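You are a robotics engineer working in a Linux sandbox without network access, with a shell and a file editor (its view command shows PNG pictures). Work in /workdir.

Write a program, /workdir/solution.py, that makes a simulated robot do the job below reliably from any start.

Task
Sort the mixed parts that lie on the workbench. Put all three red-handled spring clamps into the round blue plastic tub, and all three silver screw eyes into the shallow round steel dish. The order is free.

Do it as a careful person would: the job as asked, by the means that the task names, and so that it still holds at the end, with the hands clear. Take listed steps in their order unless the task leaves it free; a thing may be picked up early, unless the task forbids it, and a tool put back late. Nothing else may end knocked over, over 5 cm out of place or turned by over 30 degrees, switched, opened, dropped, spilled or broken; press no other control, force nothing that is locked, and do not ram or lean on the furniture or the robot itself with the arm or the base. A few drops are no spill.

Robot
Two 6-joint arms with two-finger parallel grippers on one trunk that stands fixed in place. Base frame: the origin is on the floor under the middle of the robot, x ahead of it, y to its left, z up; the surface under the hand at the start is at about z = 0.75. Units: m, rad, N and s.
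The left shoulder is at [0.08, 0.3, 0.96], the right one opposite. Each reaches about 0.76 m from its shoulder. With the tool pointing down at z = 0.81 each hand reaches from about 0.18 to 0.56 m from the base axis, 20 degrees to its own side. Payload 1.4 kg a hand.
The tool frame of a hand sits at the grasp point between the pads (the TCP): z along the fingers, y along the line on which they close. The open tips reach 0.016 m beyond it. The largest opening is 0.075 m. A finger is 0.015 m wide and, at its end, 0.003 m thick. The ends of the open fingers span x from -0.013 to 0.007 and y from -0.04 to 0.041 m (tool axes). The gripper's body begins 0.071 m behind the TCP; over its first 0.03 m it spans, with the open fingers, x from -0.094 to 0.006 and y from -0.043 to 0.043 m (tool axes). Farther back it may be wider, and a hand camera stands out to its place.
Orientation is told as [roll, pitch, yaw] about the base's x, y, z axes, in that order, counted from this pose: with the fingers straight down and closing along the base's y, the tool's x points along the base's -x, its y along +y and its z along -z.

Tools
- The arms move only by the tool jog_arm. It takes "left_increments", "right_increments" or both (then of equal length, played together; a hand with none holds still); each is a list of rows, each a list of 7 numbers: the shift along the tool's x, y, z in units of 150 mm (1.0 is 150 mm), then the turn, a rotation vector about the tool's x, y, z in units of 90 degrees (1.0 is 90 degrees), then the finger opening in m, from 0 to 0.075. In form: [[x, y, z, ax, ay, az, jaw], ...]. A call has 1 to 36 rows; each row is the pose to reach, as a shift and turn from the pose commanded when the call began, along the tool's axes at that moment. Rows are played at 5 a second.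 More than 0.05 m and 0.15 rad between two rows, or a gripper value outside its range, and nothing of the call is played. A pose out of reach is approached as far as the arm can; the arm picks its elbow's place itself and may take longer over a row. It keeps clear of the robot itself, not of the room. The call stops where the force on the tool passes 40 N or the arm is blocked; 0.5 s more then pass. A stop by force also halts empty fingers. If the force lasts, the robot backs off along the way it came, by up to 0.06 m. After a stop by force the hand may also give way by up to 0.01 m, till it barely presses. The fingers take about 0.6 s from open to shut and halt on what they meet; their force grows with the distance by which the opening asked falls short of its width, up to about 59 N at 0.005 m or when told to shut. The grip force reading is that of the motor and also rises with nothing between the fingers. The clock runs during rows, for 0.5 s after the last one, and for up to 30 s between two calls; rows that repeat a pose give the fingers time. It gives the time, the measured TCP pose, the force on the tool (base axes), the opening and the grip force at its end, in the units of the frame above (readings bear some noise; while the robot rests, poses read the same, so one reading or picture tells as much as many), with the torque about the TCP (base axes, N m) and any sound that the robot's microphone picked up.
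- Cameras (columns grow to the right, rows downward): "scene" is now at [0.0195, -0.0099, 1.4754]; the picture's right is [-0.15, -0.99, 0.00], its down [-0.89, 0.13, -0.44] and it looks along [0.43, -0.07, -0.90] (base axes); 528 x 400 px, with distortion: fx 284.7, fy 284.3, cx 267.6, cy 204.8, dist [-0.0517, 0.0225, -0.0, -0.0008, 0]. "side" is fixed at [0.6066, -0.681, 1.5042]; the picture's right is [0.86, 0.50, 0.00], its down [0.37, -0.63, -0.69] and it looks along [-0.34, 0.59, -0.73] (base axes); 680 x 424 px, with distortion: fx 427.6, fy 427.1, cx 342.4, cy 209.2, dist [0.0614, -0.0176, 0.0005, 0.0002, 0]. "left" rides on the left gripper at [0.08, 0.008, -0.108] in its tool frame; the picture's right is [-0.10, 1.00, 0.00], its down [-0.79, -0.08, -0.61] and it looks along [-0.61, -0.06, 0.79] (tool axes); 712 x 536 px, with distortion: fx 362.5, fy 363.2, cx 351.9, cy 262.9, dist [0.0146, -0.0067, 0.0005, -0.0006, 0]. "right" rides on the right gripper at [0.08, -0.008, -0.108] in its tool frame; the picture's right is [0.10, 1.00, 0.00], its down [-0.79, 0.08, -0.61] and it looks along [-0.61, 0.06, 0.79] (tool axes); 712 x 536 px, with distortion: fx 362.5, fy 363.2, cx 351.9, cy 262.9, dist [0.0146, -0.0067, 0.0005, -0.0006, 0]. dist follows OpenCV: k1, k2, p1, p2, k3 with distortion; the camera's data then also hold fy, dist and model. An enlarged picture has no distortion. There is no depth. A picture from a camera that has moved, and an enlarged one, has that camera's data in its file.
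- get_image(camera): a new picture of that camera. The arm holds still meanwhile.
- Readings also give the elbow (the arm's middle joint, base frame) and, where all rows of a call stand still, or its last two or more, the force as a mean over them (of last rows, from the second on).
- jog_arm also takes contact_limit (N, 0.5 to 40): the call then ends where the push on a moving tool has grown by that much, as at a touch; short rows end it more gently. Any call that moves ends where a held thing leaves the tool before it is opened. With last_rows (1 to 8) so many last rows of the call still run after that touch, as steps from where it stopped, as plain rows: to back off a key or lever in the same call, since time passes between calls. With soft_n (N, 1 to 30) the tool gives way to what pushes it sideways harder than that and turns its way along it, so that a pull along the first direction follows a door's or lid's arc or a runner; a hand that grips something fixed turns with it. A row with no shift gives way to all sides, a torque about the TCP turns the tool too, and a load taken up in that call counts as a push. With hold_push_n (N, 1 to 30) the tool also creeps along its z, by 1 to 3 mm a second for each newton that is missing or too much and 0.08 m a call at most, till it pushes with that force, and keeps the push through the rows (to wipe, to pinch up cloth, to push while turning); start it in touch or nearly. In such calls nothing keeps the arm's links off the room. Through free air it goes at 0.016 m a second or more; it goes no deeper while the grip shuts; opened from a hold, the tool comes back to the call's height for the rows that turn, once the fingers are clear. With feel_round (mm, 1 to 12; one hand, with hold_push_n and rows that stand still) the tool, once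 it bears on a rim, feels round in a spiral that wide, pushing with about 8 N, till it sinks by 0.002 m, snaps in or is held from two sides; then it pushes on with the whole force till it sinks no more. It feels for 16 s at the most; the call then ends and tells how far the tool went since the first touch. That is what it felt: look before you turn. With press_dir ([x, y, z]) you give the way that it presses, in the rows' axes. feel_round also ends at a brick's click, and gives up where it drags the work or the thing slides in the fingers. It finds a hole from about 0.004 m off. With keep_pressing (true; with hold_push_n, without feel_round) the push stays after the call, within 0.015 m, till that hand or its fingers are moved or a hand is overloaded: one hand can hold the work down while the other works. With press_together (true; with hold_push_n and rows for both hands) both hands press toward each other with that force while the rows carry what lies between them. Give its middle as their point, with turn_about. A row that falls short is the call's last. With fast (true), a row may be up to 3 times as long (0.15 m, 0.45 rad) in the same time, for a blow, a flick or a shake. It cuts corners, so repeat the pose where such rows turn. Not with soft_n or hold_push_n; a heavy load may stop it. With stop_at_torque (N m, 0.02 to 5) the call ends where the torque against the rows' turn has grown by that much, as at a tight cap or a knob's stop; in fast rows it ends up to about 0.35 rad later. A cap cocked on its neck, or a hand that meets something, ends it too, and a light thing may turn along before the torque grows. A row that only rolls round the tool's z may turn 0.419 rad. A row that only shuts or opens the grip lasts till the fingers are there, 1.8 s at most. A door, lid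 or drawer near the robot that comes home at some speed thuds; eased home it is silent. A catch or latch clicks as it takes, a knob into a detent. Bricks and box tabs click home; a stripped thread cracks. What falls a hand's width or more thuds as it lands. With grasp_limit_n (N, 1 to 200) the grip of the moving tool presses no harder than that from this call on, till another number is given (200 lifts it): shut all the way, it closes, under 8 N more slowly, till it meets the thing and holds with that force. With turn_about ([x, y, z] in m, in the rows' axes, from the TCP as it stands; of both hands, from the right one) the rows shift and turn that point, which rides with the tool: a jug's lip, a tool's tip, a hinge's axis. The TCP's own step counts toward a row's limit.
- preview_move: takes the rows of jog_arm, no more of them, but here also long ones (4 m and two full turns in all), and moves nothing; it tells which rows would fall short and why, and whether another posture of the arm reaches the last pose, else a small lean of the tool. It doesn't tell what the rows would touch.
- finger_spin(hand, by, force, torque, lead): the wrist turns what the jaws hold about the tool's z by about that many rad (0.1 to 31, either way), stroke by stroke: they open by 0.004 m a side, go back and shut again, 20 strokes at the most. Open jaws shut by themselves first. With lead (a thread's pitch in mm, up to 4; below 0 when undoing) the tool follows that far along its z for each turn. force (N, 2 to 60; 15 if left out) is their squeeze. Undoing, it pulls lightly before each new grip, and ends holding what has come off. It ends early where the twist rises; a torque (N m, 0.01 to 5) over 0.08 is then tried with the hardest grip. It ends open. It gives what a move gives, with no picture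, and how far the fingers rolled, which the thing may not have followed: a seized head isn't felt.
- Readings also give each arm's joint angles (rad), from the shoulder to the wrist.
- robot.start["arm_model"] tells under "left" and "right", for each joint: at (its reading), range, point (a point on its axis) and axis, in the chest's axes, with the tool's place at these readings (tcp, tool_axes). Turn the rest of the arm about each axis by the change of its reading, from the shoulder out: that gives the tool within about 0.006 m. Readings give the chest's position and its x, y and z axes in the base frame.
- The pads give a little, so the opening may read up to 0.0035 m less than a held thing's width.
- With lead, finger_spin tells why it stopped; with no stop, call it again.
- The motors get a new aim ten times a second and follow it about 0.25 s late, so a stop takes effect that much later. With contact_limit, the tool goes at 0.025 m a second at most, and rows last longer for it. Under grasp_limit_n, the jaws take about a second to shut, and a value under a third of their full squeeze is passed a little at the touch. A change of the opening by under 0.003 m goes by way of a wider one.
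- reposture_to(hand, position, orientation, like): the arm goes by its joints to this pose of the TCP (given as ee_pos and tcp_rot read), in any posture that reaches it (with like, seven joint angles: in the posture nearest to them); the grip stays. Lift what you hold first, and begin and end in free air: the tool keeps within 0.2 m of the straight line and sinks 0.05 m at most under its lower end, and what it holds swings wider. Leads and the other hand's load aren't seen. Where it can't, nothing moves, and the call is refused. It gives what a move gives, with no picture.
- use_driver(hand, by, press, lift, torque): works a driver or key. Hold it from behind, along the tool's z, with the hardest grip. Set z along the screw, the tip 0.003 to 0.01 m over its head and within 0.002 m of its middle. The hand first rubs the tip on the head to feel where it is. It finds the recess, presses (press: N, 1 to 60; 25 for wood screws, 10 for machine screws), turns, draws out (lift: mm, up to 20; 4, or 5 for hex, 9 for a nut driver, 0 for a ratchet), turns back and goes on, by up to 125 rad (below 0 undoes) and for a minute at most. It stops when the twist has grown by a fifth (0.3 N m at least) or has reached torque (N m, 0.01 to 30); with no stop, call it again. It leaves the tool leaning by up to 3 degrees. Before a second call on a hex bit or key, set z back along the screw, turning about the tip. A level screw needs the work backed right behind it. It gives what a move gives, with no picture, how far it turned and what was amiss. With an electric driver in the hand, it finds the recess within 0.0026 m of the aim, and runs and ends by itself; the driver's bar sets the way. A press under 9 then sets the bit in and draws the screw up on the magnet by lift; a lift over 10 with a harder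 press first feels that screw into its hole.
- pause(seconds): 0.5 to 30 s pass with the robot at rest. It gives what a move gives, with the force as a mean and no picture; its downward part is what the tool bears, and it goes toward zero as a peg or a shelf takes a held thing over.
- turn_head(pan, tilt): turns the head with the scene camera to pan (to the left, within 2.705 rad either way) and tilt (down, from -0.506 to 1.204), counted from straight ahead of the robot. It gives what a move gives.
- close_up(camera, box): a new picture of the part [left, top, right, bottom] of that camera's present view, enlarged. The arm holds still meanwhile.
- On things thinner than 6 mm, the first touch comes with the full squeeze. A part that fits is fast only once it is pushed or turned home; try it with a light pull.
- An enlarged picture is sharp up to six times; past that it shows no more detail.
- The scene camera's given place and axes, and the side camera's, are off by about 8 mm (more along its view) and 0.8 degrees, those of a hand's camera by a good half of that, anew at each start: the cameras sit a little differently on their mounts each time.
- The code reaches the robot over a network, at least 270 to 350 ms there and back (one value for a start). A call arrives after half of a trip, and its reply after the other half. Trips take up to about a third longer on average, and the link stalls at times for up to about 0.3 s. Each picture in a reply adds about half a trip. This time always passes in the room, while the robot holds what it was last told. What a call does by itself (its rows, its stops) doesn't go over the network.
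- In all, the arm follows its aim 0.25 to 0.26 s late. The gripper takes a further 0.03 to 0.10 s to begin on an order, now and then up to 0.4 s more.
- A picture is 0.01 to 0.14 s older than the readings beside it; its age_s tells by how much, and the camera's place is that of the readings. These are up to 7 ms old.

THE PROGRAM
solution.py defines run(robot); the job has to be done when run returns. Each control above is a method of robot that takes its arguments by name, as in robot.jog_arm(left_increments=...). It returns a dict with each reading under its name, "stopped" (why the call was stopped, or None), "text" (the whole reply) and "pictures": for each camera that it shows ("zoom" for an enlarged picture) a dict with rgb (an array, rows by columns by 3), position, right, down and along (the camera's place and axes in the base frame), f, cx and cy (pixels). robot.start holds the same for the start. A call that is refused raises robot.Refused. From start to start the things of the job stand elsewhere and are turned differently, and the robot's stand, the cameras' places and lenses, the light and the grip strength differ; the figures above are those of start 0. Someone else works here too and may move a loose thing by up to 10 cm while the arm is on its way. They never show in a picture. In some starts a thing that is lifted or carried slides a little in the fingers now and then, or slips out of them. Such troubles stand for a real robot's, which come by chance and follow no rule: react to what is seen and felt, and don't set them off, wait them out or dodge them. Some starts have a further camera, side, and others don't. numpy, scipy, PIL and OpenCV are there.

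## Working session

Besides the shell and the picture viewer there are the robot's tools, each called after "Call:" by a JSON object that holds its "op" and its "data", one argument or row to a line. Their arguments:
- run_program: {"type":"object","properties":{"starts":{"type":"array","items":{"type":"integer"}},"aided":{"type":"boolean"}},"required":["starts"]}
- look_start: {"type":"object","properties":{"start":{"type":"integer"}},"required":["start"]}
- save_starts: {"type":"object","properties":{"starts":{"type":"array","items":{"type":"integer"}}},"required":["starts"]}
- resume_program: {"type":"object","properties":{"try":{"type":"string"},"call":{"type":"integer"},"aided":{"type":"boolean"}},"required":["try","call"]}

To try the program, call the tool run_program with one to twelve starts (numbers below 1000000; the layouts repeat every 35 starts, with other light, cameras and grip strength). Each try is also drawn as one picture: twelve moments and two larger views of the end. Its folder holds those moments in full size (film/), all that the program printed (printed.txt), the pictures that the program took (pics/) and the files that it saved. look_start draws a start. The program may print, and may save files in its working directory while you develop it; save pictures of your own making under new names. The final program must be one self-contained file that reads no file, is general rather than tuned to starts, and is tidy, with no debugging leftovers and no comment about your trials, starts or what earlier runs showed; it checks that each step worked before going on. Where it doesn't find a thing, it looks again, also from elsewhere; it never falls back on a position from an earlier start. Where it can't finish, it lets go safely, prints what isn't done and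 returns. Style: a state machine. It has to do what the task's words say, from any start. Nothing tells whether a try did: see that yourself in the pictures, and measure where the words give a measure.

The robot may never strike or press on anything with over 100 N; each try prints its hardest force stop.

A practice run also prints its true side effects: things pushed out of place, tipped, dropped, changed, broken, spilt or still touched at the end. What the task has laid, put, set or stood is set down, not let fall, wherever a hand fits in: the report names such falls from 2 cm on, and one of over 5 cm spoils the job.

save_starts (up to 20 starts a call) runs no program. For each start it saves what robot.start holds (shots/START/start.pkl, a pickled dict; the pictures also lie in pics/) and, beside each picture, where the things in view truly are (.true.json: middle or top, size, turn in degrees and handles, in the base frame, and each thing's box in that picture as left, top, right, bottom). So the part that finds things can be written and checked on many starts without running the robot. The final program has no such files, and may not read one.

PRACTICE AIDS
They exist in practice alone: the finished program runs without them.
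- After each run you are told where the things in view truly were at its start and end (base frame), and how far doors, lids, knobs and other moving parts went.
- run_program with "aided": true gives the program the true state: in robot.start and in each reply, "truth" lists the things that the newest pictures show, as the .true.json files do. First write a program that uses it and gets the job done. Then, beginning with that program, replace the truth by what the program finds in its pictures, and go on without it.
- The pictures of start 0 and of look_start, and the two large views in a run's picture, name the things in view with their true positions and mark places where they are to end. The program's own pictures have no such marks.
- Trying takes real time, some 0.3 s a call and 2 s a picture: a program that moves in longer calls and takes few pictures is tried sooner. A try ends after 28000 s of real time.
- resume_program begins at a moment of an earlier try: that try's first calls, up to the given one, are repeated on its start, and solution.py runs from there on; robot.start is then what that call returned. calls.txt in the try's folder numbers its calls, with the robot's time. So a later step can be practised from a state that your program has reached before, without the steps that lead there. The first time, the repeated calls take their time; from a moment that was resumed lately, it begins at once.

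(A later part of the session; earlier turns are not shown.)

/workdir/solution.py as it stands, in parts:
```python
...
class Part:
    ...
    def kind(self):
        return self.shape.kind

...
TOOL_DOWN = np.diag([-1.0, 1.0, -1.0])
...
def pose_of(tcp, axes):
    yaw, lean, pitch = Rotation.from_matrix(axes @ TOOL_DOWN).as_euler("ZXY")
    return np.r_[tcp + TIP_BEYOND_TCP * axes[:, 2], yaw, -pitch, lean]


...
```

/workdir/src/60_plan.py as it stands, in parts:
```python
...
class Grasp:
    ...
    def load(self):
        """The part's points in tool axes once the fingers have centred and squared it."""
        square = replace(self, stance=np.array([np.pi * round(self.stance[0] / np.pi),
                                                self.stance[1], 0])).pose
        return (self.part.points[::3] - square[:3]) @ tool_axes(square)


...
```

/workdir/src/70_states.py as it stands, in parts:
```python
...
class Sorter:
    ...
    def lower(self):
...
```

```bash
cd /workdir; cat src/70_states.py; cat dev/tv.py dev/data.py dev/ed.py dev/mont.py
```

```text
# ----------------------------------------------------------------------------------------------
# The state machine
# ----------------------------------------------------------------------------------------------

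class State(enum.Enum):
    SURVEY = enum.auto()        # map the bench with the head camera
    CHOOSE = enum.auto()        # pick the next part, the arm and the grasp
    SEARCH = enum.auto()        # look for what is missing with a hand camera
    APPROACH = enum.auto()      # go over the part and find it again
    DESCEND = enum.auto()       # come down until the fingertips stand astride it
    GRIP = enum.auto()          # shut the fingers and lift
    CARRY = enum.auto()         # go over the vessel and find it again
    SET_ASIDE = enum.auto()     # go over a free place on the bench instead
    LOWER = enum.auto()         # set the part down
    LET_GO = enum.auto()        # open the fingers and draw back
    FINISH = enum.auto()        # clear the hands and report
    DONE = enum.auto()


class Sorter:
    MOST_STEPS = 300
    MOST_SETBACKS = 5           # with a part that stays in one place

    def __init__(self, robot):
        self.robot = robot
        self.arms = [Arm(robot, "right"), Arm(robot, "left")]
        self.scene = self.grasp = self.release = None
        self.sorted = dict.fromkeys(KINDS, 0)
        self.setbacks = []      # the parts as they lay when a try on them failed
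        self.lookouts = None    # places still to be searched
        self.repeats = 0        # of steps within the present try

    def run(self):
        state = State.SURVEY
        for step in itertools.count():
            if state is State.DONE:
                return
            if step >= self.MOST_STEPS and state is State.SURVEY:
                state = State.FINISH
            try:
                state = getattr(self, state.name.lower())()
            except self.robot.Refused as refusal:
                print(f"The robot refused a call: {refusal}")
                state = State.DONE if state is State.FINISH else State.FINISH

    # -- helpers -------------------------------------------------------------------------------

    def setback(self, reason):
        """Ends a try whose hand is empty."""
        print(f"{self.grasp.part.kind.name}: {reason}")
        self.setbacks.append(self.grasp.part)
        return State.SURVEY

    def setbacks_with(self, part):
        return sum(other.kind is part.kind and distance(other.xy, part.xy) < 0.035
                   for other in self.setbacks)

    def may_repeat(self):
        self.repeats += 1
        return self.repeats <= 4

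    def candidates(self):
        """The sure parts, and doubtful ones for as many as are still missing."""
        found = []
        for kind in KINDS:
            parts = [part for part in self.scene.parts if part.kind is kind
                     and self.setbacks_with(part) < (self.MOST_SETBACKS
                                                     if part.score > kind.scores[1] else 2)]
            parts.sort(key=lambda part: -part.score)
            found += [part for rank, part in enumerate(parts) if part.score > kind.scores[1]
                      or rank < PARTS_OF_A_KIND - self.sorted[kind]]
        return found

    def lane(self, kind):
        return kind.lanes[self.sorted[kind] % PARTS_OF_A_KIND]

    def bring_out(self, arm):
        for other in self.arms:
            if other is not arm:
                other.park()
        arm.unpark()

    def travel(self, arm, goal):
        """Crosses the bench above everything low, by way of home if the post is in the way."""
        poses = np.vstack([arm.aim, path([arm.aim, goal], 0.02)])
        room = np.minimum(self.scene.room(poses, hand_cloud(arm.opening)),
                          self.scene.wrist_room(arm, poses))
        if room.min() < min(0.015, room[0] - 0.002, room[-1] - 0.002):
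            return arm.move(arm.home, goal)
        return arm.move(goal)

    def find_again(self, view, part, reach):
        """The parts of its kind around where the part was, the likeliest to be it first."""
        tub = self.scene.vessels.get(TUB)
        if tub is not None:
            view.hide(TUB.outline(tub))
        parts = find_parts(view, part.kind, around(part.xy, reach + 0.055), part.z)
        return sorted((seen for seen in parts if distance(seen.xy, part.xy) < reach),
                      key=lambda seen: distance(seen.xy, part.xy) - 0.08 * seen.score
                      + 0.03 * abs(wrap(seen.yaw - part.yaw)))

    def touch_down(self, arm, pose):
        """Lowers the hand until it touches; tells how far above the pose that was."""
        arm.feel_to(with_z(np.r_[pose[:2], arm.pose[2:]], pose[2] - 0.03), 5)
        return arm.pose[2] - pose[2]

    # -- states --------------------------------------------------------------------------------

    def survey(self):
        for arm in self.arms:
            arm.park()
        if self.scene is None:
            self.robot.turn_head(pan=0, tilt=1.05)
            self.head = Camera(self.robot.get_image(camera="scene")["pictures"]["scene"])
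        tiles = []
        for y in (-0.42, -0.06, 0.3):
            (left, bottom), (right, top) = self.head.pixels([(x, y, BENCH_Z) for x in WORK_AREA[0]])
            middle, half = (left + right) / 2, (bottom - top) * self.head.size[0] / self.head.size[1] / 2
            frame = np.clip([[middle - half, top], [middle + half, bottom]], 0, self.head.size)
            reply = self.robot.close_up(camera="scene", box=frame.astype(int).ravel().tolist())
            tiles.append(reply["pictures"]["zoom"])
        self.scene = Scene(View(joined_picture(tiles)), self.scene.vessels if self.scene else {})
        return State.CHOOSE

    def choose(self):
        plans = []
        parts = [part for part in self.candidates() if part.kind.vessel in self.scene.vessels]
        for part in sorted(parts, key=lambda part: (self.setbacks_with(part), part.xy[0])):
            setbacks = self.setbacks_with(part)
            for arm in self.arms:
                if distance(part.xy, arm.kinematics.base) > 0.68:
                    continue
                grasp = plan_grasp(self.scene, arm, part, whim=0.6 * setbacks)
                if grasp:
                    release = plan_into_vessel(self.scene, grasp, self.lane(part.kind))
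                    plans.append((grasp.cost + setbacks + (release.cost if release else 8), grasp))
            if any(cost < 3.5 for cost, _ in plans):
                break
        if not plans:
            done = min(self.sorted.values()) >= PARTS_OF_A_KIND
            return State.FINISH if done else State.SEARCH
        self.grasp = min(plans, key=lambda plan: plan[0])[1]
        self.repeats = 0
        return State.APPROACH

    def search(self):
        if self.lookouts is None:
            behind = [xy + (vessel.radius + 0.025) * heading(np.arctan2(xy[1], xy[0]))
                      for vessel, xy in self.scene.vessels.items()]
            self.lookouts = behind + [np.array([0.45, y]) for y in (-0.42, -0.18, 0.1, 0.38)]
        if not self.lookouts:
            return State.FINISH
        xy = self.lookouts.pop(0)
        for arm in sorted(self.arms, key=lambda arm: distance(xy, arm.kinematics.base)):
            pose = plan_lookout(self.scene, arm, xy)
            if pose is not None:
                self.bring_out(arm)
                arm.opening = FULLY_OPEN
                self.travel(arm, pose)
                view = arm.look()
                self.scene.find_vessels(view, around(xy, 0.2))
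                self.scene.parts += [part for part in self.scene.find_loose_parts(view, around(xy, 0.2))
                                     if part.score > part.kind.scores[1]]
                break
        return State.CHOOSE

    def approach(self):
        scene, arm, part = self.scene, self.grasp.arm, self.grasp.part
        self.bring_out(arm)
        if not arm.can_follow(self.grasp.look, self.grasp.pose):
            return self.setback("the arm can't take the planned pose")
        arm.opening = FULLY_OPEN
        if not self.travel(arm, self.grasp.look):
            return self.setback("the arm was stopped on its way")
        view = arm.look()
        scene.find_vessels(view, around(part.xy, 0.16))
        seen = self.find_again(view, part, 0.075)
        if not seen or seen[0].score < part.kind.scores[1] - 0.1:
            return self.setback("it isn't where it was seen")
        offset = seen[0].xy - part.xy
        if np.linalg.norm(offset) < 0.045 and abs(wrap(seen[0].yaw - part.yaw)) < 0.4:
            scene.shift(offset)
            scene.find_vessels(view, around(part.xy, 0.16))
        scene.parts = seen + [other for other in scene.parts if other.kind is not part.kind
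                              or distance(other.xy, part.xy) > 0.075]
        grasp = plan_grasp(scene, arm, seen[0], 0.6 * self.setbacks_with(part), near=arm.aim)
        if grasp is None:
            return self.setback("there is no room to take it")
        self.grasp = grasp
        change = np.abs(grasp.look - arm.aim)
        if (change[:3].max() > 0.05 or change[3:].max() > 0.35) and self.may_repeat():
            return State.APPROACH
        return State.DESCEND

    def descend(self):
        arm = self.grasp.arm
        arm.opening = self.grasp.opening
        arm.move(self.grasp.look)
        if not arm.feel_to(raised(self.grasp.pose, HOVER), 8):
            return self.setback("the hand met something on the way down")
        height = HOVER
        for attempt in range(4):
            seen = self.find_again(arm.look(), self.grasp.part, 0.03)
            if seen:
                self.grasp = replace(self.grasp, part=seen[0])
            pose = self.grasp.pose
            ahead, aside = turned(pose[:2] - arm.pose[:2], -pose[3])
            if attempt and abs(ahead) < 0.0035 and abs(aside) < 0.005 + 0.001 * attempt:
                return State.GRIP
            if attempt:
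                arm.move(raised(arm.aim, height))
            arm.settle(raised(pose, height))
            error = self.touch_down(arm, pose)
            if abs(error) > 0.02:
                return self.setback("the fingertips didn't find the surface")
            arm.correct_height(error)
            height = 0.012
        return self.setback("the fingers didn't come to stand astride it")

    def grip(self):
        grasp = self.grasp
        arm, kind = grasp.arm, grasp.part.kind
        if grasp.stance[2]:
            # On a leaning hand the lower fingertip rises as the fingers close.
            arm.set_fingers(kind.snug_opening)
            self.touch_down(arm, arm.pose)
        arm.set_fingers(0)
        if not kind.held_widths[0] < arm.width < kind.held_widths[1]:
            arm.set_fingers(grasp.opening)
            return self.setback("the fingers didn't get a good hold")
        top = arm.aim + grasp.look - grasp.pose
        if self.scene.lookup(self.scene.to_edge, top[:2]) < 0.05:
            top[:2] = arm.aim[:2]
        arm.move(raised(arm.aim, HOVER), top)
        return State.CARRY if arm.holds else self.setback("it slipped out while being lifted")

    def carry(self):
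        scene, grasp = self.scene, self.grasp
        arm, kind = grasp.arm, grasp.part.kind
        release = plan_into_vessel(scene, grasp, self.lane(kind))
        if release is None:
            return State.SET_ASIDE
        expected = scene.vessels[kind.vessel]
        for look in (release.look, drawn_back(release.look, TRAVEL_Z + 0.1)):
            self.travel(arm, look)
            if not arm.holds:
                return self.setback("it slipped out while being carried")
            view = arm.look()
            view.hide(carried(grasp.load, arm.pose), 12)
            centre = find_vessel(view, kind.vessel, around(expected, 0.13))
            if centre is not None:
                break
        else:
            print(f"The {kind.vessel.name} isn't where it was seen")
            return State.SET_ASIDE
        arm.correct_height(centre[2] - kind.vessel.rim_z)
        scene.vessels[kind.vessel] = centre[:2]
        if distance(centre[:2], arm.pose[:2]) > 0.05 or arm.pose[2] > TRAVEL_Z + 0.05:
            return State.CARRY if self.may_repeat() else State.SET_ASIDE
        self.release = plan_into_vessel(scene, grasp, self.lane(kind))
        return State.LOWER if self.release else State.SET_ASIDE

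    def set_aside(self):
        arm = self.grasp.arm
        self.release = plan_onto_bench(self.scene, self.grasp) or Release(None, self.grasp.pose, 0)
        self.setbacks.append(self.grasp.part)
        self.travel(arm, self.release.look)
        return State.LOWER if arm.holds else self.setback("it slipped out while being carried")

    def lower(self):
        arm, release = self.grasp.arm, self.release
        pose, vessel = release.pose, release.vessel
        arm.move(release.look)
        entry = with_z(pose, vessel.rim_z - 0.01 if vessel else BENCH_Z + HOVER)
        arm.settle(release.look)
        if arm.feel_to(entry, 5):
            arm.settle(entry)
            if pose[2] > release.floor_z:
                if arm.feel_to(pose, 4) and arm.pose[2] > pose[2] + 0.002:
                    arm.feel_to(pose, 4)
            else:
                self.touch_down(arm, pose)
        if not arm.holds:
            return self.setback("it slipped out while being lowered")
        if arm.pose[2] < release.floor_z + 0.047:
            return State.LET_GO
        print(f"{self.grasp.part.kind.name}: it met something on the way down")
        if vessel is None and not self.may_repeat():
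            return State.LET_GO
        arm.rise()
        return State.CARRY if vessel and self.may_repeat() else State.SET_ASIDE

    def let_go(self):
        arm, kind, vessel = self.grasp.arm, self.grasp.part.kind, self.release.vessel
        arm.set_fingers(max(kind.snug_opening, arm.width + 0.009) + 0.003 * self.repeats)
        arm.rise()
        arm.set_fingers(0)
        if arm.holds:
            print(f"{kind.name}: it stayed between the fingers")
            self.repeats += 1
            return State.LOWER
        if vessel:
            arm.set_fingers(FULLY_OPEN)
            view = arm.look()
            self.sorted[kind] += 1
            print(f"{kind.name} {self.sorted[kind]} is in the {vessel.name}")
        self.lookouts = None
        return State.SURVEY

    def finish(self):
        for arm in self.arms:
            arm.park()
        for kind, count in self.sorted.items():
            print(f"{count} of {PARTS_OF_A_KIND} {kind.name}s are in the {kind.vessel.name}")
        return State.DONE


def run(robot):
    Sorter(robot).run()
import sys,time,glob,pickle; sys.path.insert(0,'dev')
exec(compile(''.join(open(f).read() for f in sorted(glob.glob('src/*.py'))),'solution.py','exec'))
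from data import *; from mont import *
def truths(T):
    o=[]
    for t in T:
        if t['name']=='screw eye': o.append((EYE,np.array(t['centre'][:2]),np.radians(t['yaw'])))
        if t['name']=='spring clamp':
            y=np.radians(t['yaw']); o.append((CLAMP,np.array(t['centre'][:2])+turned(np.array([.0045,-.0078]),y),y))
        if t['name']=='nut tub': o.append((TUB,np.array(t['centre'][:2]),0))
        if t['name']=='steel parts dish': o.append((DISH,np.array(t['centre'][:2]),0))
    return o
def draw_scene(pic,sc):
    im=pic['rgb'].astype(np.uint8)[...,::-1].copy(); c=Camera(pic)
    cells=grid(WORK_AREA,.001)
    for layer,col in ((sc.to_foam,(0,255,0)),(sc.to_fixtures,(255,255,0)),(sc.to_tall,(0,0,255)),(sc.to_edge,(255,0,255))):
        m=(sc.lookup(layer,cells)<0).astype(np.uint8); cv2.drawContours(im,cv2.findContours(m,cv2.RETR_LIST,cv2.CHAIN_APPROX_NONE)[0],-1,col,2)
    for V,xy in sc.vessels.items():
        for u in c.pixels(V.outline(xy)): cv2.circle(im,tuple(u.round().astype(int)),1,(0,255,0),-1)
    for p in sc.parts:
        for u in c.pixels(p.points): cv2.circle(im,tuple(u.round().astype(int)),1,(0,255,0) if p.score>p.kind.scores[1] else (255,0,0),-1)
    return im[::-1,::-1].copy()
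if __name__=='__main__':
  ims=[]
  for s in (1,2,5,10,13,14,16,17):
    st,D=load(f'runs/005_start{s}'); T=truths(D[0]['truth'])
    class R: start=st
    t0=time.time(); pic=joined_picture([d['pic'] for d in D if d['tag']=='survey']); sc=Scene(View(pic),{}); out=''
    def near(k,xy): return min([t for t in T if t[0] is k],key=lambda t:np.linalg.norm(t[1]-xy))
    for p in sc.parts:
        t=near(p.kind,p.xy); e=((p.xy-t[1])*1000).round().astype(int); out+=f" {p.kind.name[-3]}{'U' if p.shape is not p.kind.shapes[0] else ''}{p.score:.2f}({e[0]},{e[1]},{np.degrees(wrap(p.yaw-t[2])):.0f})"
    for V,xy in sc.vessels.items(): out+=f" {V.name}{((xy-near(V,xy)[1])*1000).round().astype(int)}"
    print(s,f'{time.time()-t0:.1f}s',out); ims.append(draw_scene(pic,sc))
    arms=[Arm(R,'right'),Arm(R,'left')]
    for p in sc.parts:
        for a in arms[p.xy[1]>-.02:][:1]:
            t0=time.time(); g=plan_grasp(sc,a,p); t1=time.time()
            if g:
                r=plan_into_vessel(sc,g,p.kind.lanes[0])
                print('   ',p.kind.name[-5:],p.xy.round(2),a.hand[0],g.stance.round(2),g.opening,f'c{g.cost:.2f} {t1-t0:.1f}s |',(f'{((r.pose[:2]-sc.vessels[r.vessel])*1000).round()} h{r.pose[2]-r.floor_z:.3f} t{r.pose[4]} c{r.cost:.2f}' if r else None),f'{time.time()-t1:.1f}s')
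  cv2.imwrite('dev/m1.png',mont(ims,2,960))
import pickle,glob,numpy as np
def load(run):
    st,L=pickle.load(open(run+'/log.pkl','rb')); out=[]; last=st
    truth={}
    for n,t,k,r in L:
        if 'left_ee_pos' in r: last=r
        for c,p in r['pictures'].items(): out.append(dict(tag=t,cam=k['camera'],kind=c,pic=p,read=last,truth=r.get('truth',[])))
    return st,out
def sub(path,*pairs):
    s=open(path).read()
    for a,b in zip(pairs[::2],pairs[1::2]):
        assert s.count(a)==1,(path,s.count(a),a)
        s=s.replace(a,b)
    open(path,'w').write(s)
import cv2, numpy as np, sys
def mont(ims, cols, w=None):
    if w: ims=[cv2.resize(i,(w,int(i.shape[0]*w/i.shape[1])),interpolation=cv2.INTER_AREA if i.shape[1]>w else cv2.INTER_CUBIC) for i in ims]
    H=max(i.shape[0] for i in ims); W=max(i.shape[1] for i in ims)
    rows=(len(ims)+cols-1)//cols
    o=np.zeros((rows*H,cols*W,3),np.uint8)
    for k,i in enumerate(ims):
        if i.ndim==2: i=cv2.cvtColor(i,cv2.COLOR_GRAY2BGR)
        o[(k//cols)*H:(k//cols)*H+i.shape[0],(k%cols)*W:(k%cols)*W+i.shape[1]]=i
    return o
if __name__=='__main__':
    out=sys.argv[1]; cols=int(sys.argv[2]); w=int(sys.argv[3])
    ims=[]
    for f in sys.argv[4:]:
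        i=cv2.imread(f)
        if w: i=cv2.resize(i,(w,int(i.shape[0]*w/i.shape[1])),interpolation=cv2.INTER_AREA if i.shape[1]>w else cv2.INTER_CUBIC)
        cv2.putText(i,f[-34:],(4,14),0,0.45,(0,255,255),1)
        ims.append(i)
    cv2.imwrite(out,mont(ims,cols))
```

```bash
cd /workdir; sed -i 's/arms\[p.xy\[1\]>-.02:\]/arms[int(p.xy[1]>-.02):]/' dev/tv.py; rm -f dev/m1.png; time python dev/tv.py; cat dev/e5.py | tail -40
```

```text
1 4.5s  a0.91(14,-16,-2) a0.74(13,-10,-0) a0.72(12,-7,-0) e1.19(10,4,-1) e1.18(8,-2,-0) e1.18(12,1,0) tub[13 -6] dish[13 -1]
    clamp [ 0.59 -0.41] r [ 0.   0.1 -0.3] 0.05 c1.08 0.3s | [17.  5.] h0.020 t0.46 c1.96 1.8s
    clamp [ 0.53 -0.31] r [3.14 0.1  0.  ] 0.05 c0.09 0.3s | [17.  5.] h0.020 t0.46 c1.96 0.3s
    clamp [ 0.49 -0.1 ] r [ 0.   -0.1  -0.15] 0.05 c0.89 0.3s | [15.  4.] h0.020 t0.46 c2.06 0.5s
    w eye [0.48 0.31] l [0.  0.1 0. ] 0.036 c0.25 0.3s | [24.  9.] h0.000 t0.46 c0.18 0.3s
    w eye [0.39 0.02] l [0.  0.1 0. ] 0.036 c0.15 0.3s | [24.  9.] h0.000 t0.46 c0.18 0.9s
    w eye [0.56 0.23] l [0.   0.22 0.  ] 0.036 c0.16 0.3s | [24.  9.] h0.000 t0.46 c0.12 0.4s
2 3.0s  a0.83(9,-1,1) a0.78(10,0,2) a0.61(11,0,-0) aU0.31(178,745,-46) e1.17(6,2,1) e1.15(5,7,-0) e1.14(6,7,1) tub[9 3] dish[9 5]
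    clamp [ 0.4 -0.2] r [0.  0.1 0. ] 0.05 c0.41 0.4s | [6. 1.] h0.017 t0.34 c1.74 1.7s
    clamp [ 0.44 -0.18] r [0.  0.1 0. ] 0.04 c0.67 0.3s | [6. 1.] h0.017 t0.34 c1.74 0.4s
    clamp [ 0.56 -0.44] r [0.   0.46 0.  ] 0.05 c0.53 0.3s | [6. 1.] h0.017 t0.34 c1.68 0.4s
    w eye [ 0.37 -0.04] r [0.  0.1 0. ] 0.036 c0.12 0.2s | [ 5. 25.] h0.000 t0.58 c0.24 0.2s
    w eye [0.5  0.21] l [0.  0.1 0. ] 0.036 c0.10 0.2s | [25.  6.] h0.000 t0.58 c0.24 0.2s
    w eye [0.44 0.33] l [3.14 0.1  0.  ] 0.036 c0.07 0.2s | [ 9. 15.] h0.000 t0.46 c0.18 0.2s
5 2.1s  a0.90(-7,-11,-2) a0.72(-7,-10,-2) a0.68(-11,-15,-1) e1.12(-4,-7,-1) e1.12(5,-9,-0) e1.11(5,-4,-2) tub[ -5 -12] dish[  1 -10]
    clamp [ 0.36 -0.39] r [3.14 0.46 0.  ] 0.05 c0.51 0.2s | [6. 1.] h0.017 t0.34 c1.68 1.5s
    clamp [ 0.31 -0.3 ] r [3.14 0.1  0.3 ] 0.05 c1.25 0.2s | [6. 1.] h0.017 t0.34 c1.74 0.3s
    clamp [ 0.43 -0.49] r [0.   0.22 0.15] 0.05 c0.69 0.2s | [6. 1.] h0.017 t0.34 c1.68 0.3s
    w eye [ 0.29 -0.1 ] r [0.  0.1 0. ] 0.036 c0.09 0.2s | [ 4. 25.] h0.000 t0.22 c0.06 0.2s
    w eye [0.45 0.13] l [3.14 0.1  0.  ] 0.036 c0.13 0.2s | [ 2. 22.] h0.000 t0.22 c0.06 0.2s
    w eye [0.34 0.28] l [0.  0.1 0. ] 0.036 c0.09 0.2s | [25.  3.] h0.000 t0.34 c0.12 0.2s
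10 2.4s  a0.80(13,3,-2) a0.80(10,3,1) a0.79(15,4,-1) e1.19(13,5,-1) e1.17(14,4,1) e1.17(16,6,-0) tub[11  2] dish[14  3]
    clamp [ 0.47 -0.19] r [3.14 0.1  0.  ] 0.05 c0.18 0.3s | [5. 3.] h0.017 t0.34 c1.74 3.0s
    clamp [ 0.37 -0.24] r [0.  0.1 0. ] 0.05 c0.14 0.3s | [5. 3.] h0.017 t0.34 c1.74 0.5s
    clamp [ 0.58 -0.21] r [3.14 0.34 0.  ] 0.05 c0.28 0.3s | [5. 3.] h0.017 t0.34 c1.62 0.4s
    w eye [0.42 0.21] l [0.  0.1 0. ] 0.036 c0.20 0.3s | [23. 10.] h0.000 t0.46 c0.18 0.9s
    w eye [0.44 0.33] l [3.14 0.1  0.  ] 0.036 c0.13 0.3s | [-4. 21.] h0.000 t0.34 c0.12 0.7s
    w eye [0.51 0.23] l [3.14 0.1  0.  ] 0.026 c0.15 0.3s | [-4. 21.] h0.000 t0.34 c0.12 0.3s
13 2.6s  a0.87(27,-9,-0) a0.76(21,-5,-1) a0.74(22,-5,1) e1.15(16,-1,-0) e1.15(14,3,1) e1.14(17,3,1) tub[21 -1] dish[22  1]
    clamp [ 0.56 -0.37] r [0.   0.34 0.  ] 0.05 c0.32 0.2s | [6. 2.] h0.017 t0.34 c1.62 1.1s
    clamp [ 0.37 -0.25] r [3.14 0.1  0.  ] 0.05 c0.10 0.3s | [6. 2.] h0.017 t0.34 c1.74 0.4s
    clamp [ 0.45 -0.25] r [0.   0.1  0.15] 0.05 c0.51 0.3s | [6. 2.] h0.017 t0.34 c1.74 0.4s
    w eye [ 0.35 -0.05] r [0.   0.22 0.  ] 0.036 c0.36 0.4s | [-0. 22.] h0.000 t0.46 c0.13 0.3s
    w eye [0.36 0.19] l [0.  0.1 0. ] 0.036 c0.04 0.4s | [25.  5.] h0.000 t0.46 c0.18 0.3s
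    w eye [0.47 0.19] l [0.  0.1 0. ] 0.036 c0.15 0.4s | [25.  5.] h0.000 t0.46 c0.18 0.3s
14 2.8s  a0.83(3,5,1) a0.79(3,9,-0) a0.48(5,5,-2) e1.15(6,-2,1) e1.15(7,-1,1) e1.13(7,3,-0) e0.52(379,-419,133) tub[3 6] dish[5 1]
    clamp [ 0.45 -0.24] r [0.   0.58 0.3 ] 0.05 c1.53 0.4s | [6. 2.] h0.017 t0.34 c1.74 1.7s
    clamp [ 0.39 -0.3 ] r [0.  0.1 0. ] 0.05 c0.20 0.2s | [6. 2.] h0.017 t0.34 c1.74 0.4s
    clamp [0.42 0.  ] l [3.14 0.7  0.15] 0.033 c3.90 0.2s | [ 5. -6.] h0.040 t0.58 c3.47 0.4s
    w eye [0.41 0.32] l [3.14 0.1  0.  ] 0.036 c0.08 0.3s | [-7. 24.] h0.000 t0.1 c0.01 0.2s
    w eye [0.35 0.24] l [3.14 0.1  0.  ] 0.036 c0.08 0.3s | [-7. 24.] h0.000 t0.1 c0.01 0.3s
    w eye [0.29 0.02] l [ 3.14 -0.1   0.15] 0.036 c0.75 0.3s | [-2. 22.] h0.000 t0.1 c0.10 0.2s
16 2.3s  a0.86(-8,-5,-0) a0.79(-10,-7,2) a0.74(-10,-5,0) e1.16(-12,-6,1) e1.16(-11,-5,0) e1.14(-13,-4,1) e0.55(344,-549,46) tub[-11  -4] dish[-11  -5]
    clamp [ 0.32 -0.3 ] r [3.14 0.34 0.  ] 0.04 c0.74 0.3s | [6. 1.] h0.017 t0.34 c1.62 3.0s
    clamp [ 0.26 -0.18] r [0.  0.1 0. ] 0.05 c0.22 0.3s | [6. 1.] h0.017 t0.34 c1.74 0.4s
    clamp [ 0.29 -0.4 ] r [0.  0.1 0. ] 0.05 c0.13 0.3s | [6. 1.] h0.017 t0.34 c1.74 0.4s
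    w eye [0.27 0.17] l [3.39 0.1  0.  ] 0.036 c0.47 0.2s | [ 3. 21.] h0.000 t0.22 c0.06 0.3s
    w eye [0.27 0.03] l [0.  0.1 0. ] 0.036 c0.08 0.4s | [21.  5.] h0.000 t0.22 c0.08 0.7s
    w eye [0.45 0.14] l [0.  0.1 0. ] 0.036 c0.06 0.3s | [21.  5.] h0.000 t0.22 c0.08 0.3s
17 3.3s  a1.00(15,-6,-0) a0.92(14,-2,-1) a0.79(17,-3,-1) e1.05(18,-1,-0) e1.01(18,-2,-0) e0.95(16,-1,-0) tub[15 -2] dish[17 -2]
    clamp [ 0.51 -0.36] r [0.  0.1 0. ] 0.05 c0.11 0.3s | [5. 3.] h0.017 t0.34 c1.74 1.0s
    clamp [ 0.4  -0.27] r [0.  0.1 0. ] 0.05 c0.39 0.3s | [5. 3.] h0.017 t0.34 c1.74 0.5s
    clamp [ 0.33 -0.22] r [3.14 0.34 0.15] 0.04 c0.91 0.3s | [5. 3.] h0.017 t0.34 c1.62 0.5s
    w eye [0.36 0.28] l [3.14 0.1  0.  ] 0.036 c0.10 0.3s | [-5. 25.] h0.000 t0.1 c0.01 0.4s
    w eye [0.37 0.2 ] l [3.14 0.1  0.  ] 0.036 c0.06 0.3s | [-5. 25.] h0.000 t0.1 c0.01 0.3s
    w eye [0.29 0.04] l [0.  0.1 0. ] 0.036 c0.14 0.3s | [25.  5.] h0.000 t0.22 c0.06 0.3s

import pickle
def run(robot):
    out=[]; rng=np.random.default_rng(0)
    arms={h:Arm(robot,h) for h in ('right','left')}
    try:
        for h,a in arms.items():
            out.append(('model',h,a.kinematics.tool,tool_axes(a.pose),a.kinematics.tip,a.pose))
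            a.swing_to(a.parking)
        for h,a in arms.items():
            s=1 if h=='left' else -1
            a.swing_to(a.home); out.append(('home',h,a.pose-a.aim))
            P=np.c_[rng.uniform(.22,.38,900),s*rng.uniform(-.15,.45,900),rng.choice([.75,.875],900),rng.uniform(-1.8,1.8,900),rng.uniform(-.3,.5,900),rng.uniform(-.35,.35,900)]
            P[:,3]+=a.kinematics.bearing(P[:,:2]); ok=a.kinematics.reaches(P)
            for p,o in list(zip(P,ok))[:220]:
                r=robot.preview_move(**a.rows([p])); out.append(('pv',h,p,o,{k:v for k,v in r.items() if k!='pictures'}))
            # motion test in free air
            for xy,yaw,tilt in (((.36,.33*s),.3,.15),((.45,.28*s),-1.2,.1),((.33,.36*s),1.4,.1)):
                g=np.array([*xy,.80,yaw,tilt,0]); lk=drawn_back(g,.90)
                a.move(lk); out.append(('look',h,a.pose-lk)); v=a.look(); out.append(('pic',h,a.pose-lk))
                hv=raised(g,.02); ok=a.feel_to(hv,8); out.append(('hover',h,a.pose-hv,ok)); v=a.look(); out.append(('pic',h,a.pose-hv))
                hv=hv+[.003,-.003,0,0,0,0]
                for i in range(5):
                    a.move(a.aim+hv-a.pose); out.append(('settle',h,a.pose-hv,a.aim-hv))
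                a.read(robot.pause(seconds=2)); out.append(('pause',h,a.pose-hv))
                g=raised(hv,-.03); ok=a.feel_to(g,5); out.append(('down',h,a.pose-g,ok))
                a.read(robot.pause(seconds=2)); out.append(('pause',h,a.pose-g))
                a.move(with_z(a.aim,.9)); a.move(a.home); out.append(('home',h,a.pose-a.aim))
            a.swing_to(a.parking)
    finally: pickle.dump(out,open('out.pkl','wb'))
real	1m11.012s
user	0m49.580s
sys	0m21.158s
```

View /workdir/dev/m1.png

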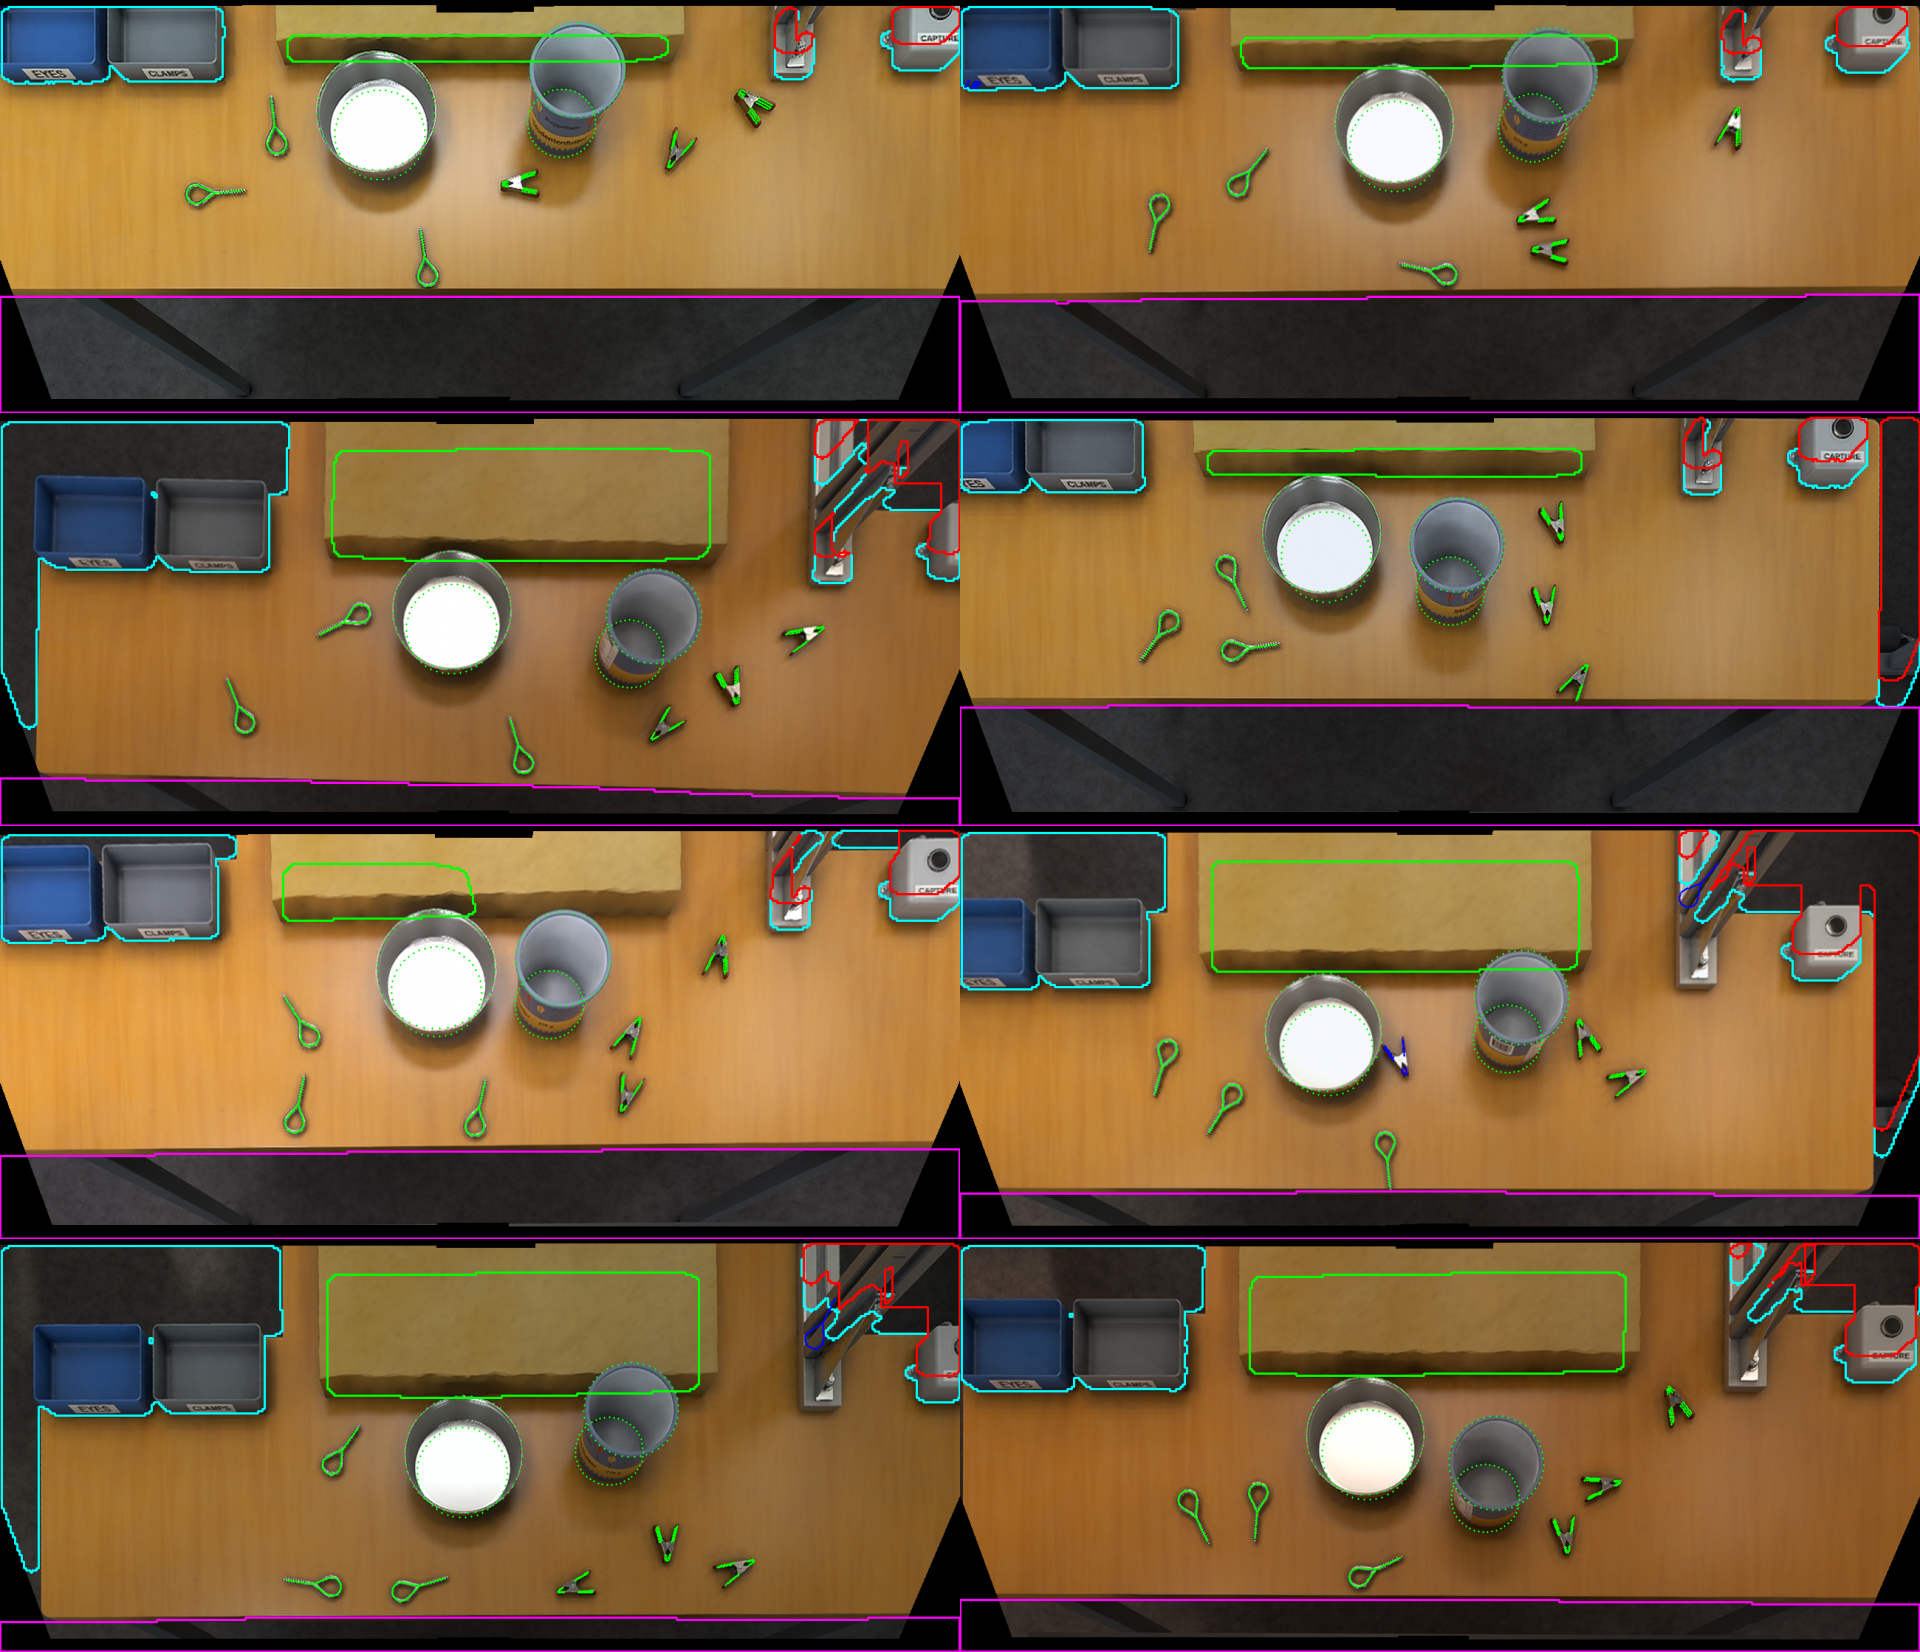

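```bash
cd /workdir; ls runs/005_start1 runs/005_start1/pics 2>/dev/null | head -30; ls runs/006_start4; head -20 runs/006_start4/calls.txt; df -h /workdir | tail -1; cat dev/l0.py | head -40; python - <<'E'
import pickle
st,L=pickle.load(open('runs/005_start1/log.pkl','rb'))
print(st.keys())
for n,t,k,r in L[:6]: print(n,t,{a:b for a,b in k.items() if 'incr' not in a},[x for x in r])
print(L[3][3].get('truth'))
E
```

```text
runs/005_start1:
calls.txt
film.png
log.pkl
printed.txt
solution.py
calls.txt
film.png
out.pkl
printed.txt
solution.py
1 2.1 s reposture_to
2 4.0 s reposture_to
3 5.8 s reposture_to
4 6.5 s preview_move
5 6.9 s preview_move
6 7.2 s preview_move
7 7.6 s preview_move
8 7.9 s preview_move
9 8.2 s preview_move
10 8.6 s preview_move
11 8.9 s preview_move
12 9.3 s preview_move
13 9.6 s preview_move
14 10.0 s preview_move
15 10.3 s preview_move
16 10.6 s preview_move
17 11.0 s preview_move
18 11.4 s preview_move
19 11.7 s preview_move
20 12.1 s preview_move
/dev/vda        252G  1.7G   80G   3% /
import numpy as np, cv2, pickle, time, json
from scipy.spatial.transform import Rotation as Rot
R0=np.diag([-1.,1,-1])
def rpy2R(r): return Rot.from_euler('xyz',r).as_matrix()@R0
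def R2rpy(R): return Rot.from_matrix(R@R0).as_euler('xyz')
def pose(yaw,tilt=0,roll=0): return rpy2R([roll,-tilt,yaw])
LOG=[]
class B:
    def __init__(s,robot):
        s.r=robot; s.last=robot.start; s.jaw={'left':.075,'right':.075}
    def p(s,h): return np.array(s.last[h+'_ee_pos'])
    def R(s,h): return rpy2R(s.last[h+'_tcp_rot'])
    def call(s,name,tag='',**k):
        t=time.time(); r=getattr(s.r,name)(**k)
        LOG.append((name,tag,k,r))
        if 'left_ee_pos' in r: s.last=r
        return r
    def rows(s,h,p,R,jaw=None,step=.03,ang=.12,hold=0):
        p0,Ra=s.p(h),s.R(h)
        d=Ra.T@(np.array(p)-p0); w=Rot.from_matrix(Ra.T@R).as_rotvec()
        n=int(min(36-hold,max(1,np.ceil(np.linalg.norm(d)/step),np.ceil(np.linalg.norm(w)/ang))))
        if jaw is not None: s.jaw[h]=jaw
        rows=[[*(d*(i+1)/n/.15),*(w*(i+1)/n/(np.pi/2)),s.jaw[h]] for i in range(n)]
        return [[float(x) for x in r] for r in rows+[rows[-1]]*hold]
    def go(s,h,p,R,jaw=None,step=.03,ang=.12,hold=0,tag='',**k):
        r=s.call('jog_arm',tag,**{h+'_increments':s.rows(h,p,R,jaw,step,ang,hold)},**k)
        print(tag,h,'t',r['clock'],'err mm',((s.p(h)-p)*1000).round(1),'rot deg',np.degrees(Rot.from_matrix(s.R(h)@R.T).as_rotvec()).round(1),'F',r[h+'_ft_force'],'w',r[h+'_gripper_width'],r[h+'_gripper_force'],r['stopped'],list(r.get('pictures',{})))
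        return r
    def pic(s,c,tag=''): return s.call('get_image',tag,camera=c)
    def save(s): pickle.dump((s.r.start,LOG),open('log.pkl','wb'))
class Kin:
    def __init__(s,start,h):
        m=start['arm_model'][h]; k=[i for i,a in enumerate(m['axis']) if np.linalg.norm(a)>.5]
        s.k=k; C=np.array(start['chest axes']).T; c=np.array(start['chest position'])
        s.at=np.array(m['at'])[k]; s.rng=np.array(m['range'])[k]
        s.pt=np.array(m['point'])[k]@C.T+c; s.ax=np.array(m['axis'])[k]@C.T; s.ax/=np.linalg.norm(s.ax,axis=1)[:,None]
        s.tcp=C@np.array(m['tcp'])+c; s.Rt=rpy2R(start[h+'_tcp_rot'])
    def fk(s,q):
        R=np.eye(3); t=np.zeros(3); P=[];A=[]
        for i in range(6):
dict_keys(['stopped', 'text', 'clock', 'left_ee_pos', 'left_tcp_rot', 'left_ft_force', 'left_torque', 'left_gripper_width', 'left_gripper_force', 'left_joint angles', 'left_elbow', 'right_ee_pos', 'right_tcp_rot', 'right_ft_force', 'right_torque', 'right_gripper_width', 'right_gripper_force', 'right_joint angles', 'right_elbow', 'chest position', 'chest axes', 'head pan, tilt', 'truth', 'pictures', 'arm_model'])
reposture_to  {'hand': 'left', 'position': [0.13, 0.55, 1.0], 'orientation': [0.0, 0.0, 1.3]} ['stopped', 'text', 'clock', 'left_ee_pos', 'left_tcp_rot', 'left_ft_force', 'left_torque', 'left_gripper_width', 'left_gripper_force', 'left_joint angles', 'left_elbow', 'right_ee_pos', 'right_tcp_rot', 'right_ft_force', 'right_torque', 'right_gripper_width', 'right_gripper_force', 'right_joint angles', 'right_elbow', 'chest position', 'chest axes', 'head pan, tilt', 'truth', 'pictures']
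reposture_to  {'hand': 'right', 'position': [0.13, -0.55, 1.0], 'orientation': [0.0, 0.0, -1.3]} ['stopped', 'text', 'clock', 'left_ee_pos', 'left_tcp_rot', 'left_ft_force', 'left_torque', 'left_gripper_width', 'left_gripper_force', 'left_joint angles', 'left_elbow', 'right_ee_pos', 'right_tcp_rot', 'right_ft_force', 'right_torque', 'right_gripper_width', 'right_gripper_force', 'right_joint angles', 'right_elbow', 'chest position', 'chest axes', 'head pan, tilt', 'truth', 'pictures']
turn_head  {'pan': 0, 'tilt': 1.05} ['stopped', 'text', 'clock', 'left_ee_pos', 'left_tcp_rot', 'left_ft_force', 'left_torque', 'left_gripper_width', 'left_gripper_force', 'left_joint angles', 'left_elbow', 'right_ee_pos', 'right_tcp_rot', 'right_ft_force', 'right_torque', 'right_gripper_width', 'right_gripper_force', 'right_joint angles', 'right_elbow', 'chest position', 'chest axes', 'head pan, tilt', 'truth', 'pictures']
get_image  {'camera': 'scene'} ['stopped', 'text', 'taken', 'truth', 'pictures']
close_up survey {'camera': 'scene', 'box': [294, 153, 444, 266]} ['stopped', 'text', '3.40 times; it has an f, cx and cy of its own', 'truth', 'pictures']
close_up survey {'camera': 'scene', 'box': [205, 153, 355, 266]} ['stopped', 'text', '3.48 times; it has an f, cx and cy of its own', 'truth', 'pictures']
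[{'name': 'spring clamp', 'centre': [0.466, -0.099, 0.756], 'size': [0.051, 0.017, 0.012], 'yaw': 94.0, 'tilt': 0, 'foot_top_z': [0.75, 0.762]}, {'name': 'nut tub', 'centre': [0.559, -0.155, 0.792], 'size': [0.113, 0.113, 0.085], 'yaw': -107.0, 'tilt': 0, 'foot_top_z': [0.75, 0.835]}, {'name': 'spring clamp', 'centre': [0.571, -0.396, 0.756], 'size': [0.051, 0.017, 0.012], 'yaw': 51.0, 'tilt': 0, 'foot_top_z': [0.75, 0.762]}, {'name': 'spring clamp', 'centre': [0.514, -0.312, 0.756], 'size': [0.051, 0.017, 0.012], 'yaw': 153.0, 'tilt': 0, 'foot_top_z': [0.75, 0.762]}, {'name': 'screw eye', 'centre': [0.465, 0.304, 0.753], 'size': [0.085, 0.036, 0.009], 'yaw': -85.0, 'tilt': 0, 'foot_top_z': [0.749, 0.758]}, {'name': 'steel parts dish', 'centre': [0.543, 0.086, 0.771], 'size': [0.15, 0.146, 0.042], 'yaw': -10.0, 'tilt': 0, 'foot_top_z': [0.75, 0.792]}, {'name': 'screw eye', 'centre': [0.379, 0.026, 0.753], 'size': [0.085, 0.036, 0.009], 'yaw': 9.0, 'tilt': 0, 'foot_top_z': [0.749, 0.758]}, {'name': 'screw eye', 'centre': [0.553, 0.225, 0.753], 'size': [0.085, 0.036, 0.009], 'yaw': 7.0, 'tilt': 0, 'foot_top_z': [0.749, 0.758]}]
```

```bash
cd /workdir; cat > dev/hook.py <<'E'


# ==== development harness ====
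import pickle as _pickle, traceback as _tb, time as _time, builtins as _bi
_LOG=[]; _TR=[]; _S={'clock':0,'state':'','pic':-1,'n':0}
def _f(a,k=1000): return '['+' '.join(f'{x*k:.0f}' for x in np.ravel(a))+']'
def _p(p): return _f(p[:3])+'/'+' '.join(f'{x:.2f}' for x in p[3:])
def _t(*a): _TR.append(' '.join(map(str,a)))
def print(*a):
    _t('  >>',*a); _bi.print(f"{_S['clock']:.0f}s",*a)
def _pack(r):
    r={k:v for k,v in r.items() if k!='text' or len(v)<0}
    if r.get('pictures'):
        r['pictures']={c:{**p,'rgb':cv2.imencode('.jpg',p['rgb'][...,::-1],[cv2.IMWRITE_JPEG_QUALITY,96,cv2.IMWRITE_JPEG_SAMPLING_FACTOR,cv2.IMWRITE_JPEG_SAMPLING_FACTOR_444])[1]} for c,p in r['pictures'].items()}
    return r
_STD={'stopped','text','clock','chest position','chest axes','head pan, tilt','truth','pictures','taken'}
class _Proxy:
    def __init__(s,r): s._r=r; s.start=r.start; s.Refused=r.Refused
    def __getattr__(s,name):
        def call(**k):
            _S['n']+=1
            try: r=getattr(s._r,name)(**k)
            except s.Refused as e: _t('  REFUSED',name,e,k); raise
            _S['clock']=r.get('clock',_S['clock'])
            _LOG.append(('call',_S['n'],_S['state'],name,k,_pack(r)))
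            if r.get('pictures'): _S['pic']=len(_LOG)-1
            extra={a:b for a,b in r.items() if a not in _STD and not a.startswith(('left_','right_')) and 'f, cx' not in a}
            h=k.get('hand') or ('left' if 'left_increments' in k else 'right')
            if name in('jog_arm','reposture_to','pause'):
                ax=Rotation.from_euler("xyz",r[h+'_tcp_rot']).as_matrix()@TOOL_DOWN
                o={a:b for a,b in k.items() if not a.endswith('increments') and name=='jog_arm'}
                _t(f"  {_S['n']} {_S['clock']:.1f} {name[:3]} {h[0]} n{len(k.get(h+'_increments',[]))}",_p(pose_of(np.array(r[h+'_ee_pos']),ax)),'F',_f(r[h+'_ft_force'],1),f"w{r[h+'_gripper_width']*1000:.1f}",o or '',str(r['stopped'] or '')[:70],extra or '')
            elif name!='close_up' or k['camera']!='scene': _t(f"  {_S['n']} {name}",k.get('camera',''),f"log#{len(_LOG)-1}",str(extra or '')[:200])
            return r
        return call
def _wrap(name,show,keep=None):
    f=globals()[name]
    def g(*a,**k):
        t=_time.time(); r=f(*a,**k); _t('    ',name,show(r,*a),f'{_time.time()-t:.1f}s')
        if keep: _LOG.append((name,_S['pic'],a[0].origin.copy(),a[0].axes.copy(),keep(r,*a)))
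        return r
    globals()[name]=g
def _sp(p): return f"{p.kind.name[-5:]}{'U' if p.shape is not p.kind.shapes[0] else ''}{_f(p.xy)}y{p.yaw:.2f} s{p.score:.2f}"
_wrap('find_parts',lambda r,*a:' '.join(map(_sp,r)),lambda r,*a:[(p.points,p.score) for p in r])
_wrap('find_vessel',lambda r,v,V,*a:(V.name,None if r is None else _f(r)),lambda r,v,V,*a:(V.name,V.radius,r))
_wrap('plan_grasp',lambda r,s,a,p,*_:(a.hand[0],_sp(p),r and (_p(r.pose),r.stance.round(2).tolist(),r.opening,round(r.cost,2))))
_wrap('plan_release',lambda r,*a:r and (_p(r.pose),round(r.cost,2)))
def _wrapstate(name):
    f=getattr(Sorter,name)
    def g(self):
        _S['state']=name; a=self.grasp.arm if getattr(self,'grasp',None) else None
        _t(f"== {name} t={_S['clock']:.0f}",f"{a.hand} pose {_p(a.pose)} aim {_p(a.aim)} herr {a.height_error*1000:.1f}" if a else '')
        return f(self)
    setattr(Sorter,name,g)
for _s in State:
    if hasattr(Sorter,_s.name.lower()): _wrapstate(_s.name.lower())
_run=run
def run(robot):
    _LOG.append(('start',_pack(robot.start))); t=_time.time()
    try: _run(_Proxy(robot))
    except Exception: _t(_tb.format_exc()); _bi.print(_tb.format_exc()[-900:])
    finally:
        _bi.print(f"clock {_S['clock']:.0f} real {_time.time()-t:.0f} calls {_S['n']}")
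        open('trace.txt','w').write('\n'.join(_TR)+'\n'); _pickle.dump(_LOG,open('log.pkl','wb'))
E
cat > dev/build.sh <<'E'
#!/bin/sh
# dev/build.sh [final]
cd /workdir
if [ "$1" = final ]; then cat src/*.py > solution.py; else cat src/*.py dev/hook.py > solution.py; fi
python -c "import solution"
E
chmod +x dev/build.sh; dev/build.sh && echo ok; python -c "import cv2;print(cv2.__version__)"; python --version
```

```text
ok
4.12.0
Python 3.13.15
```

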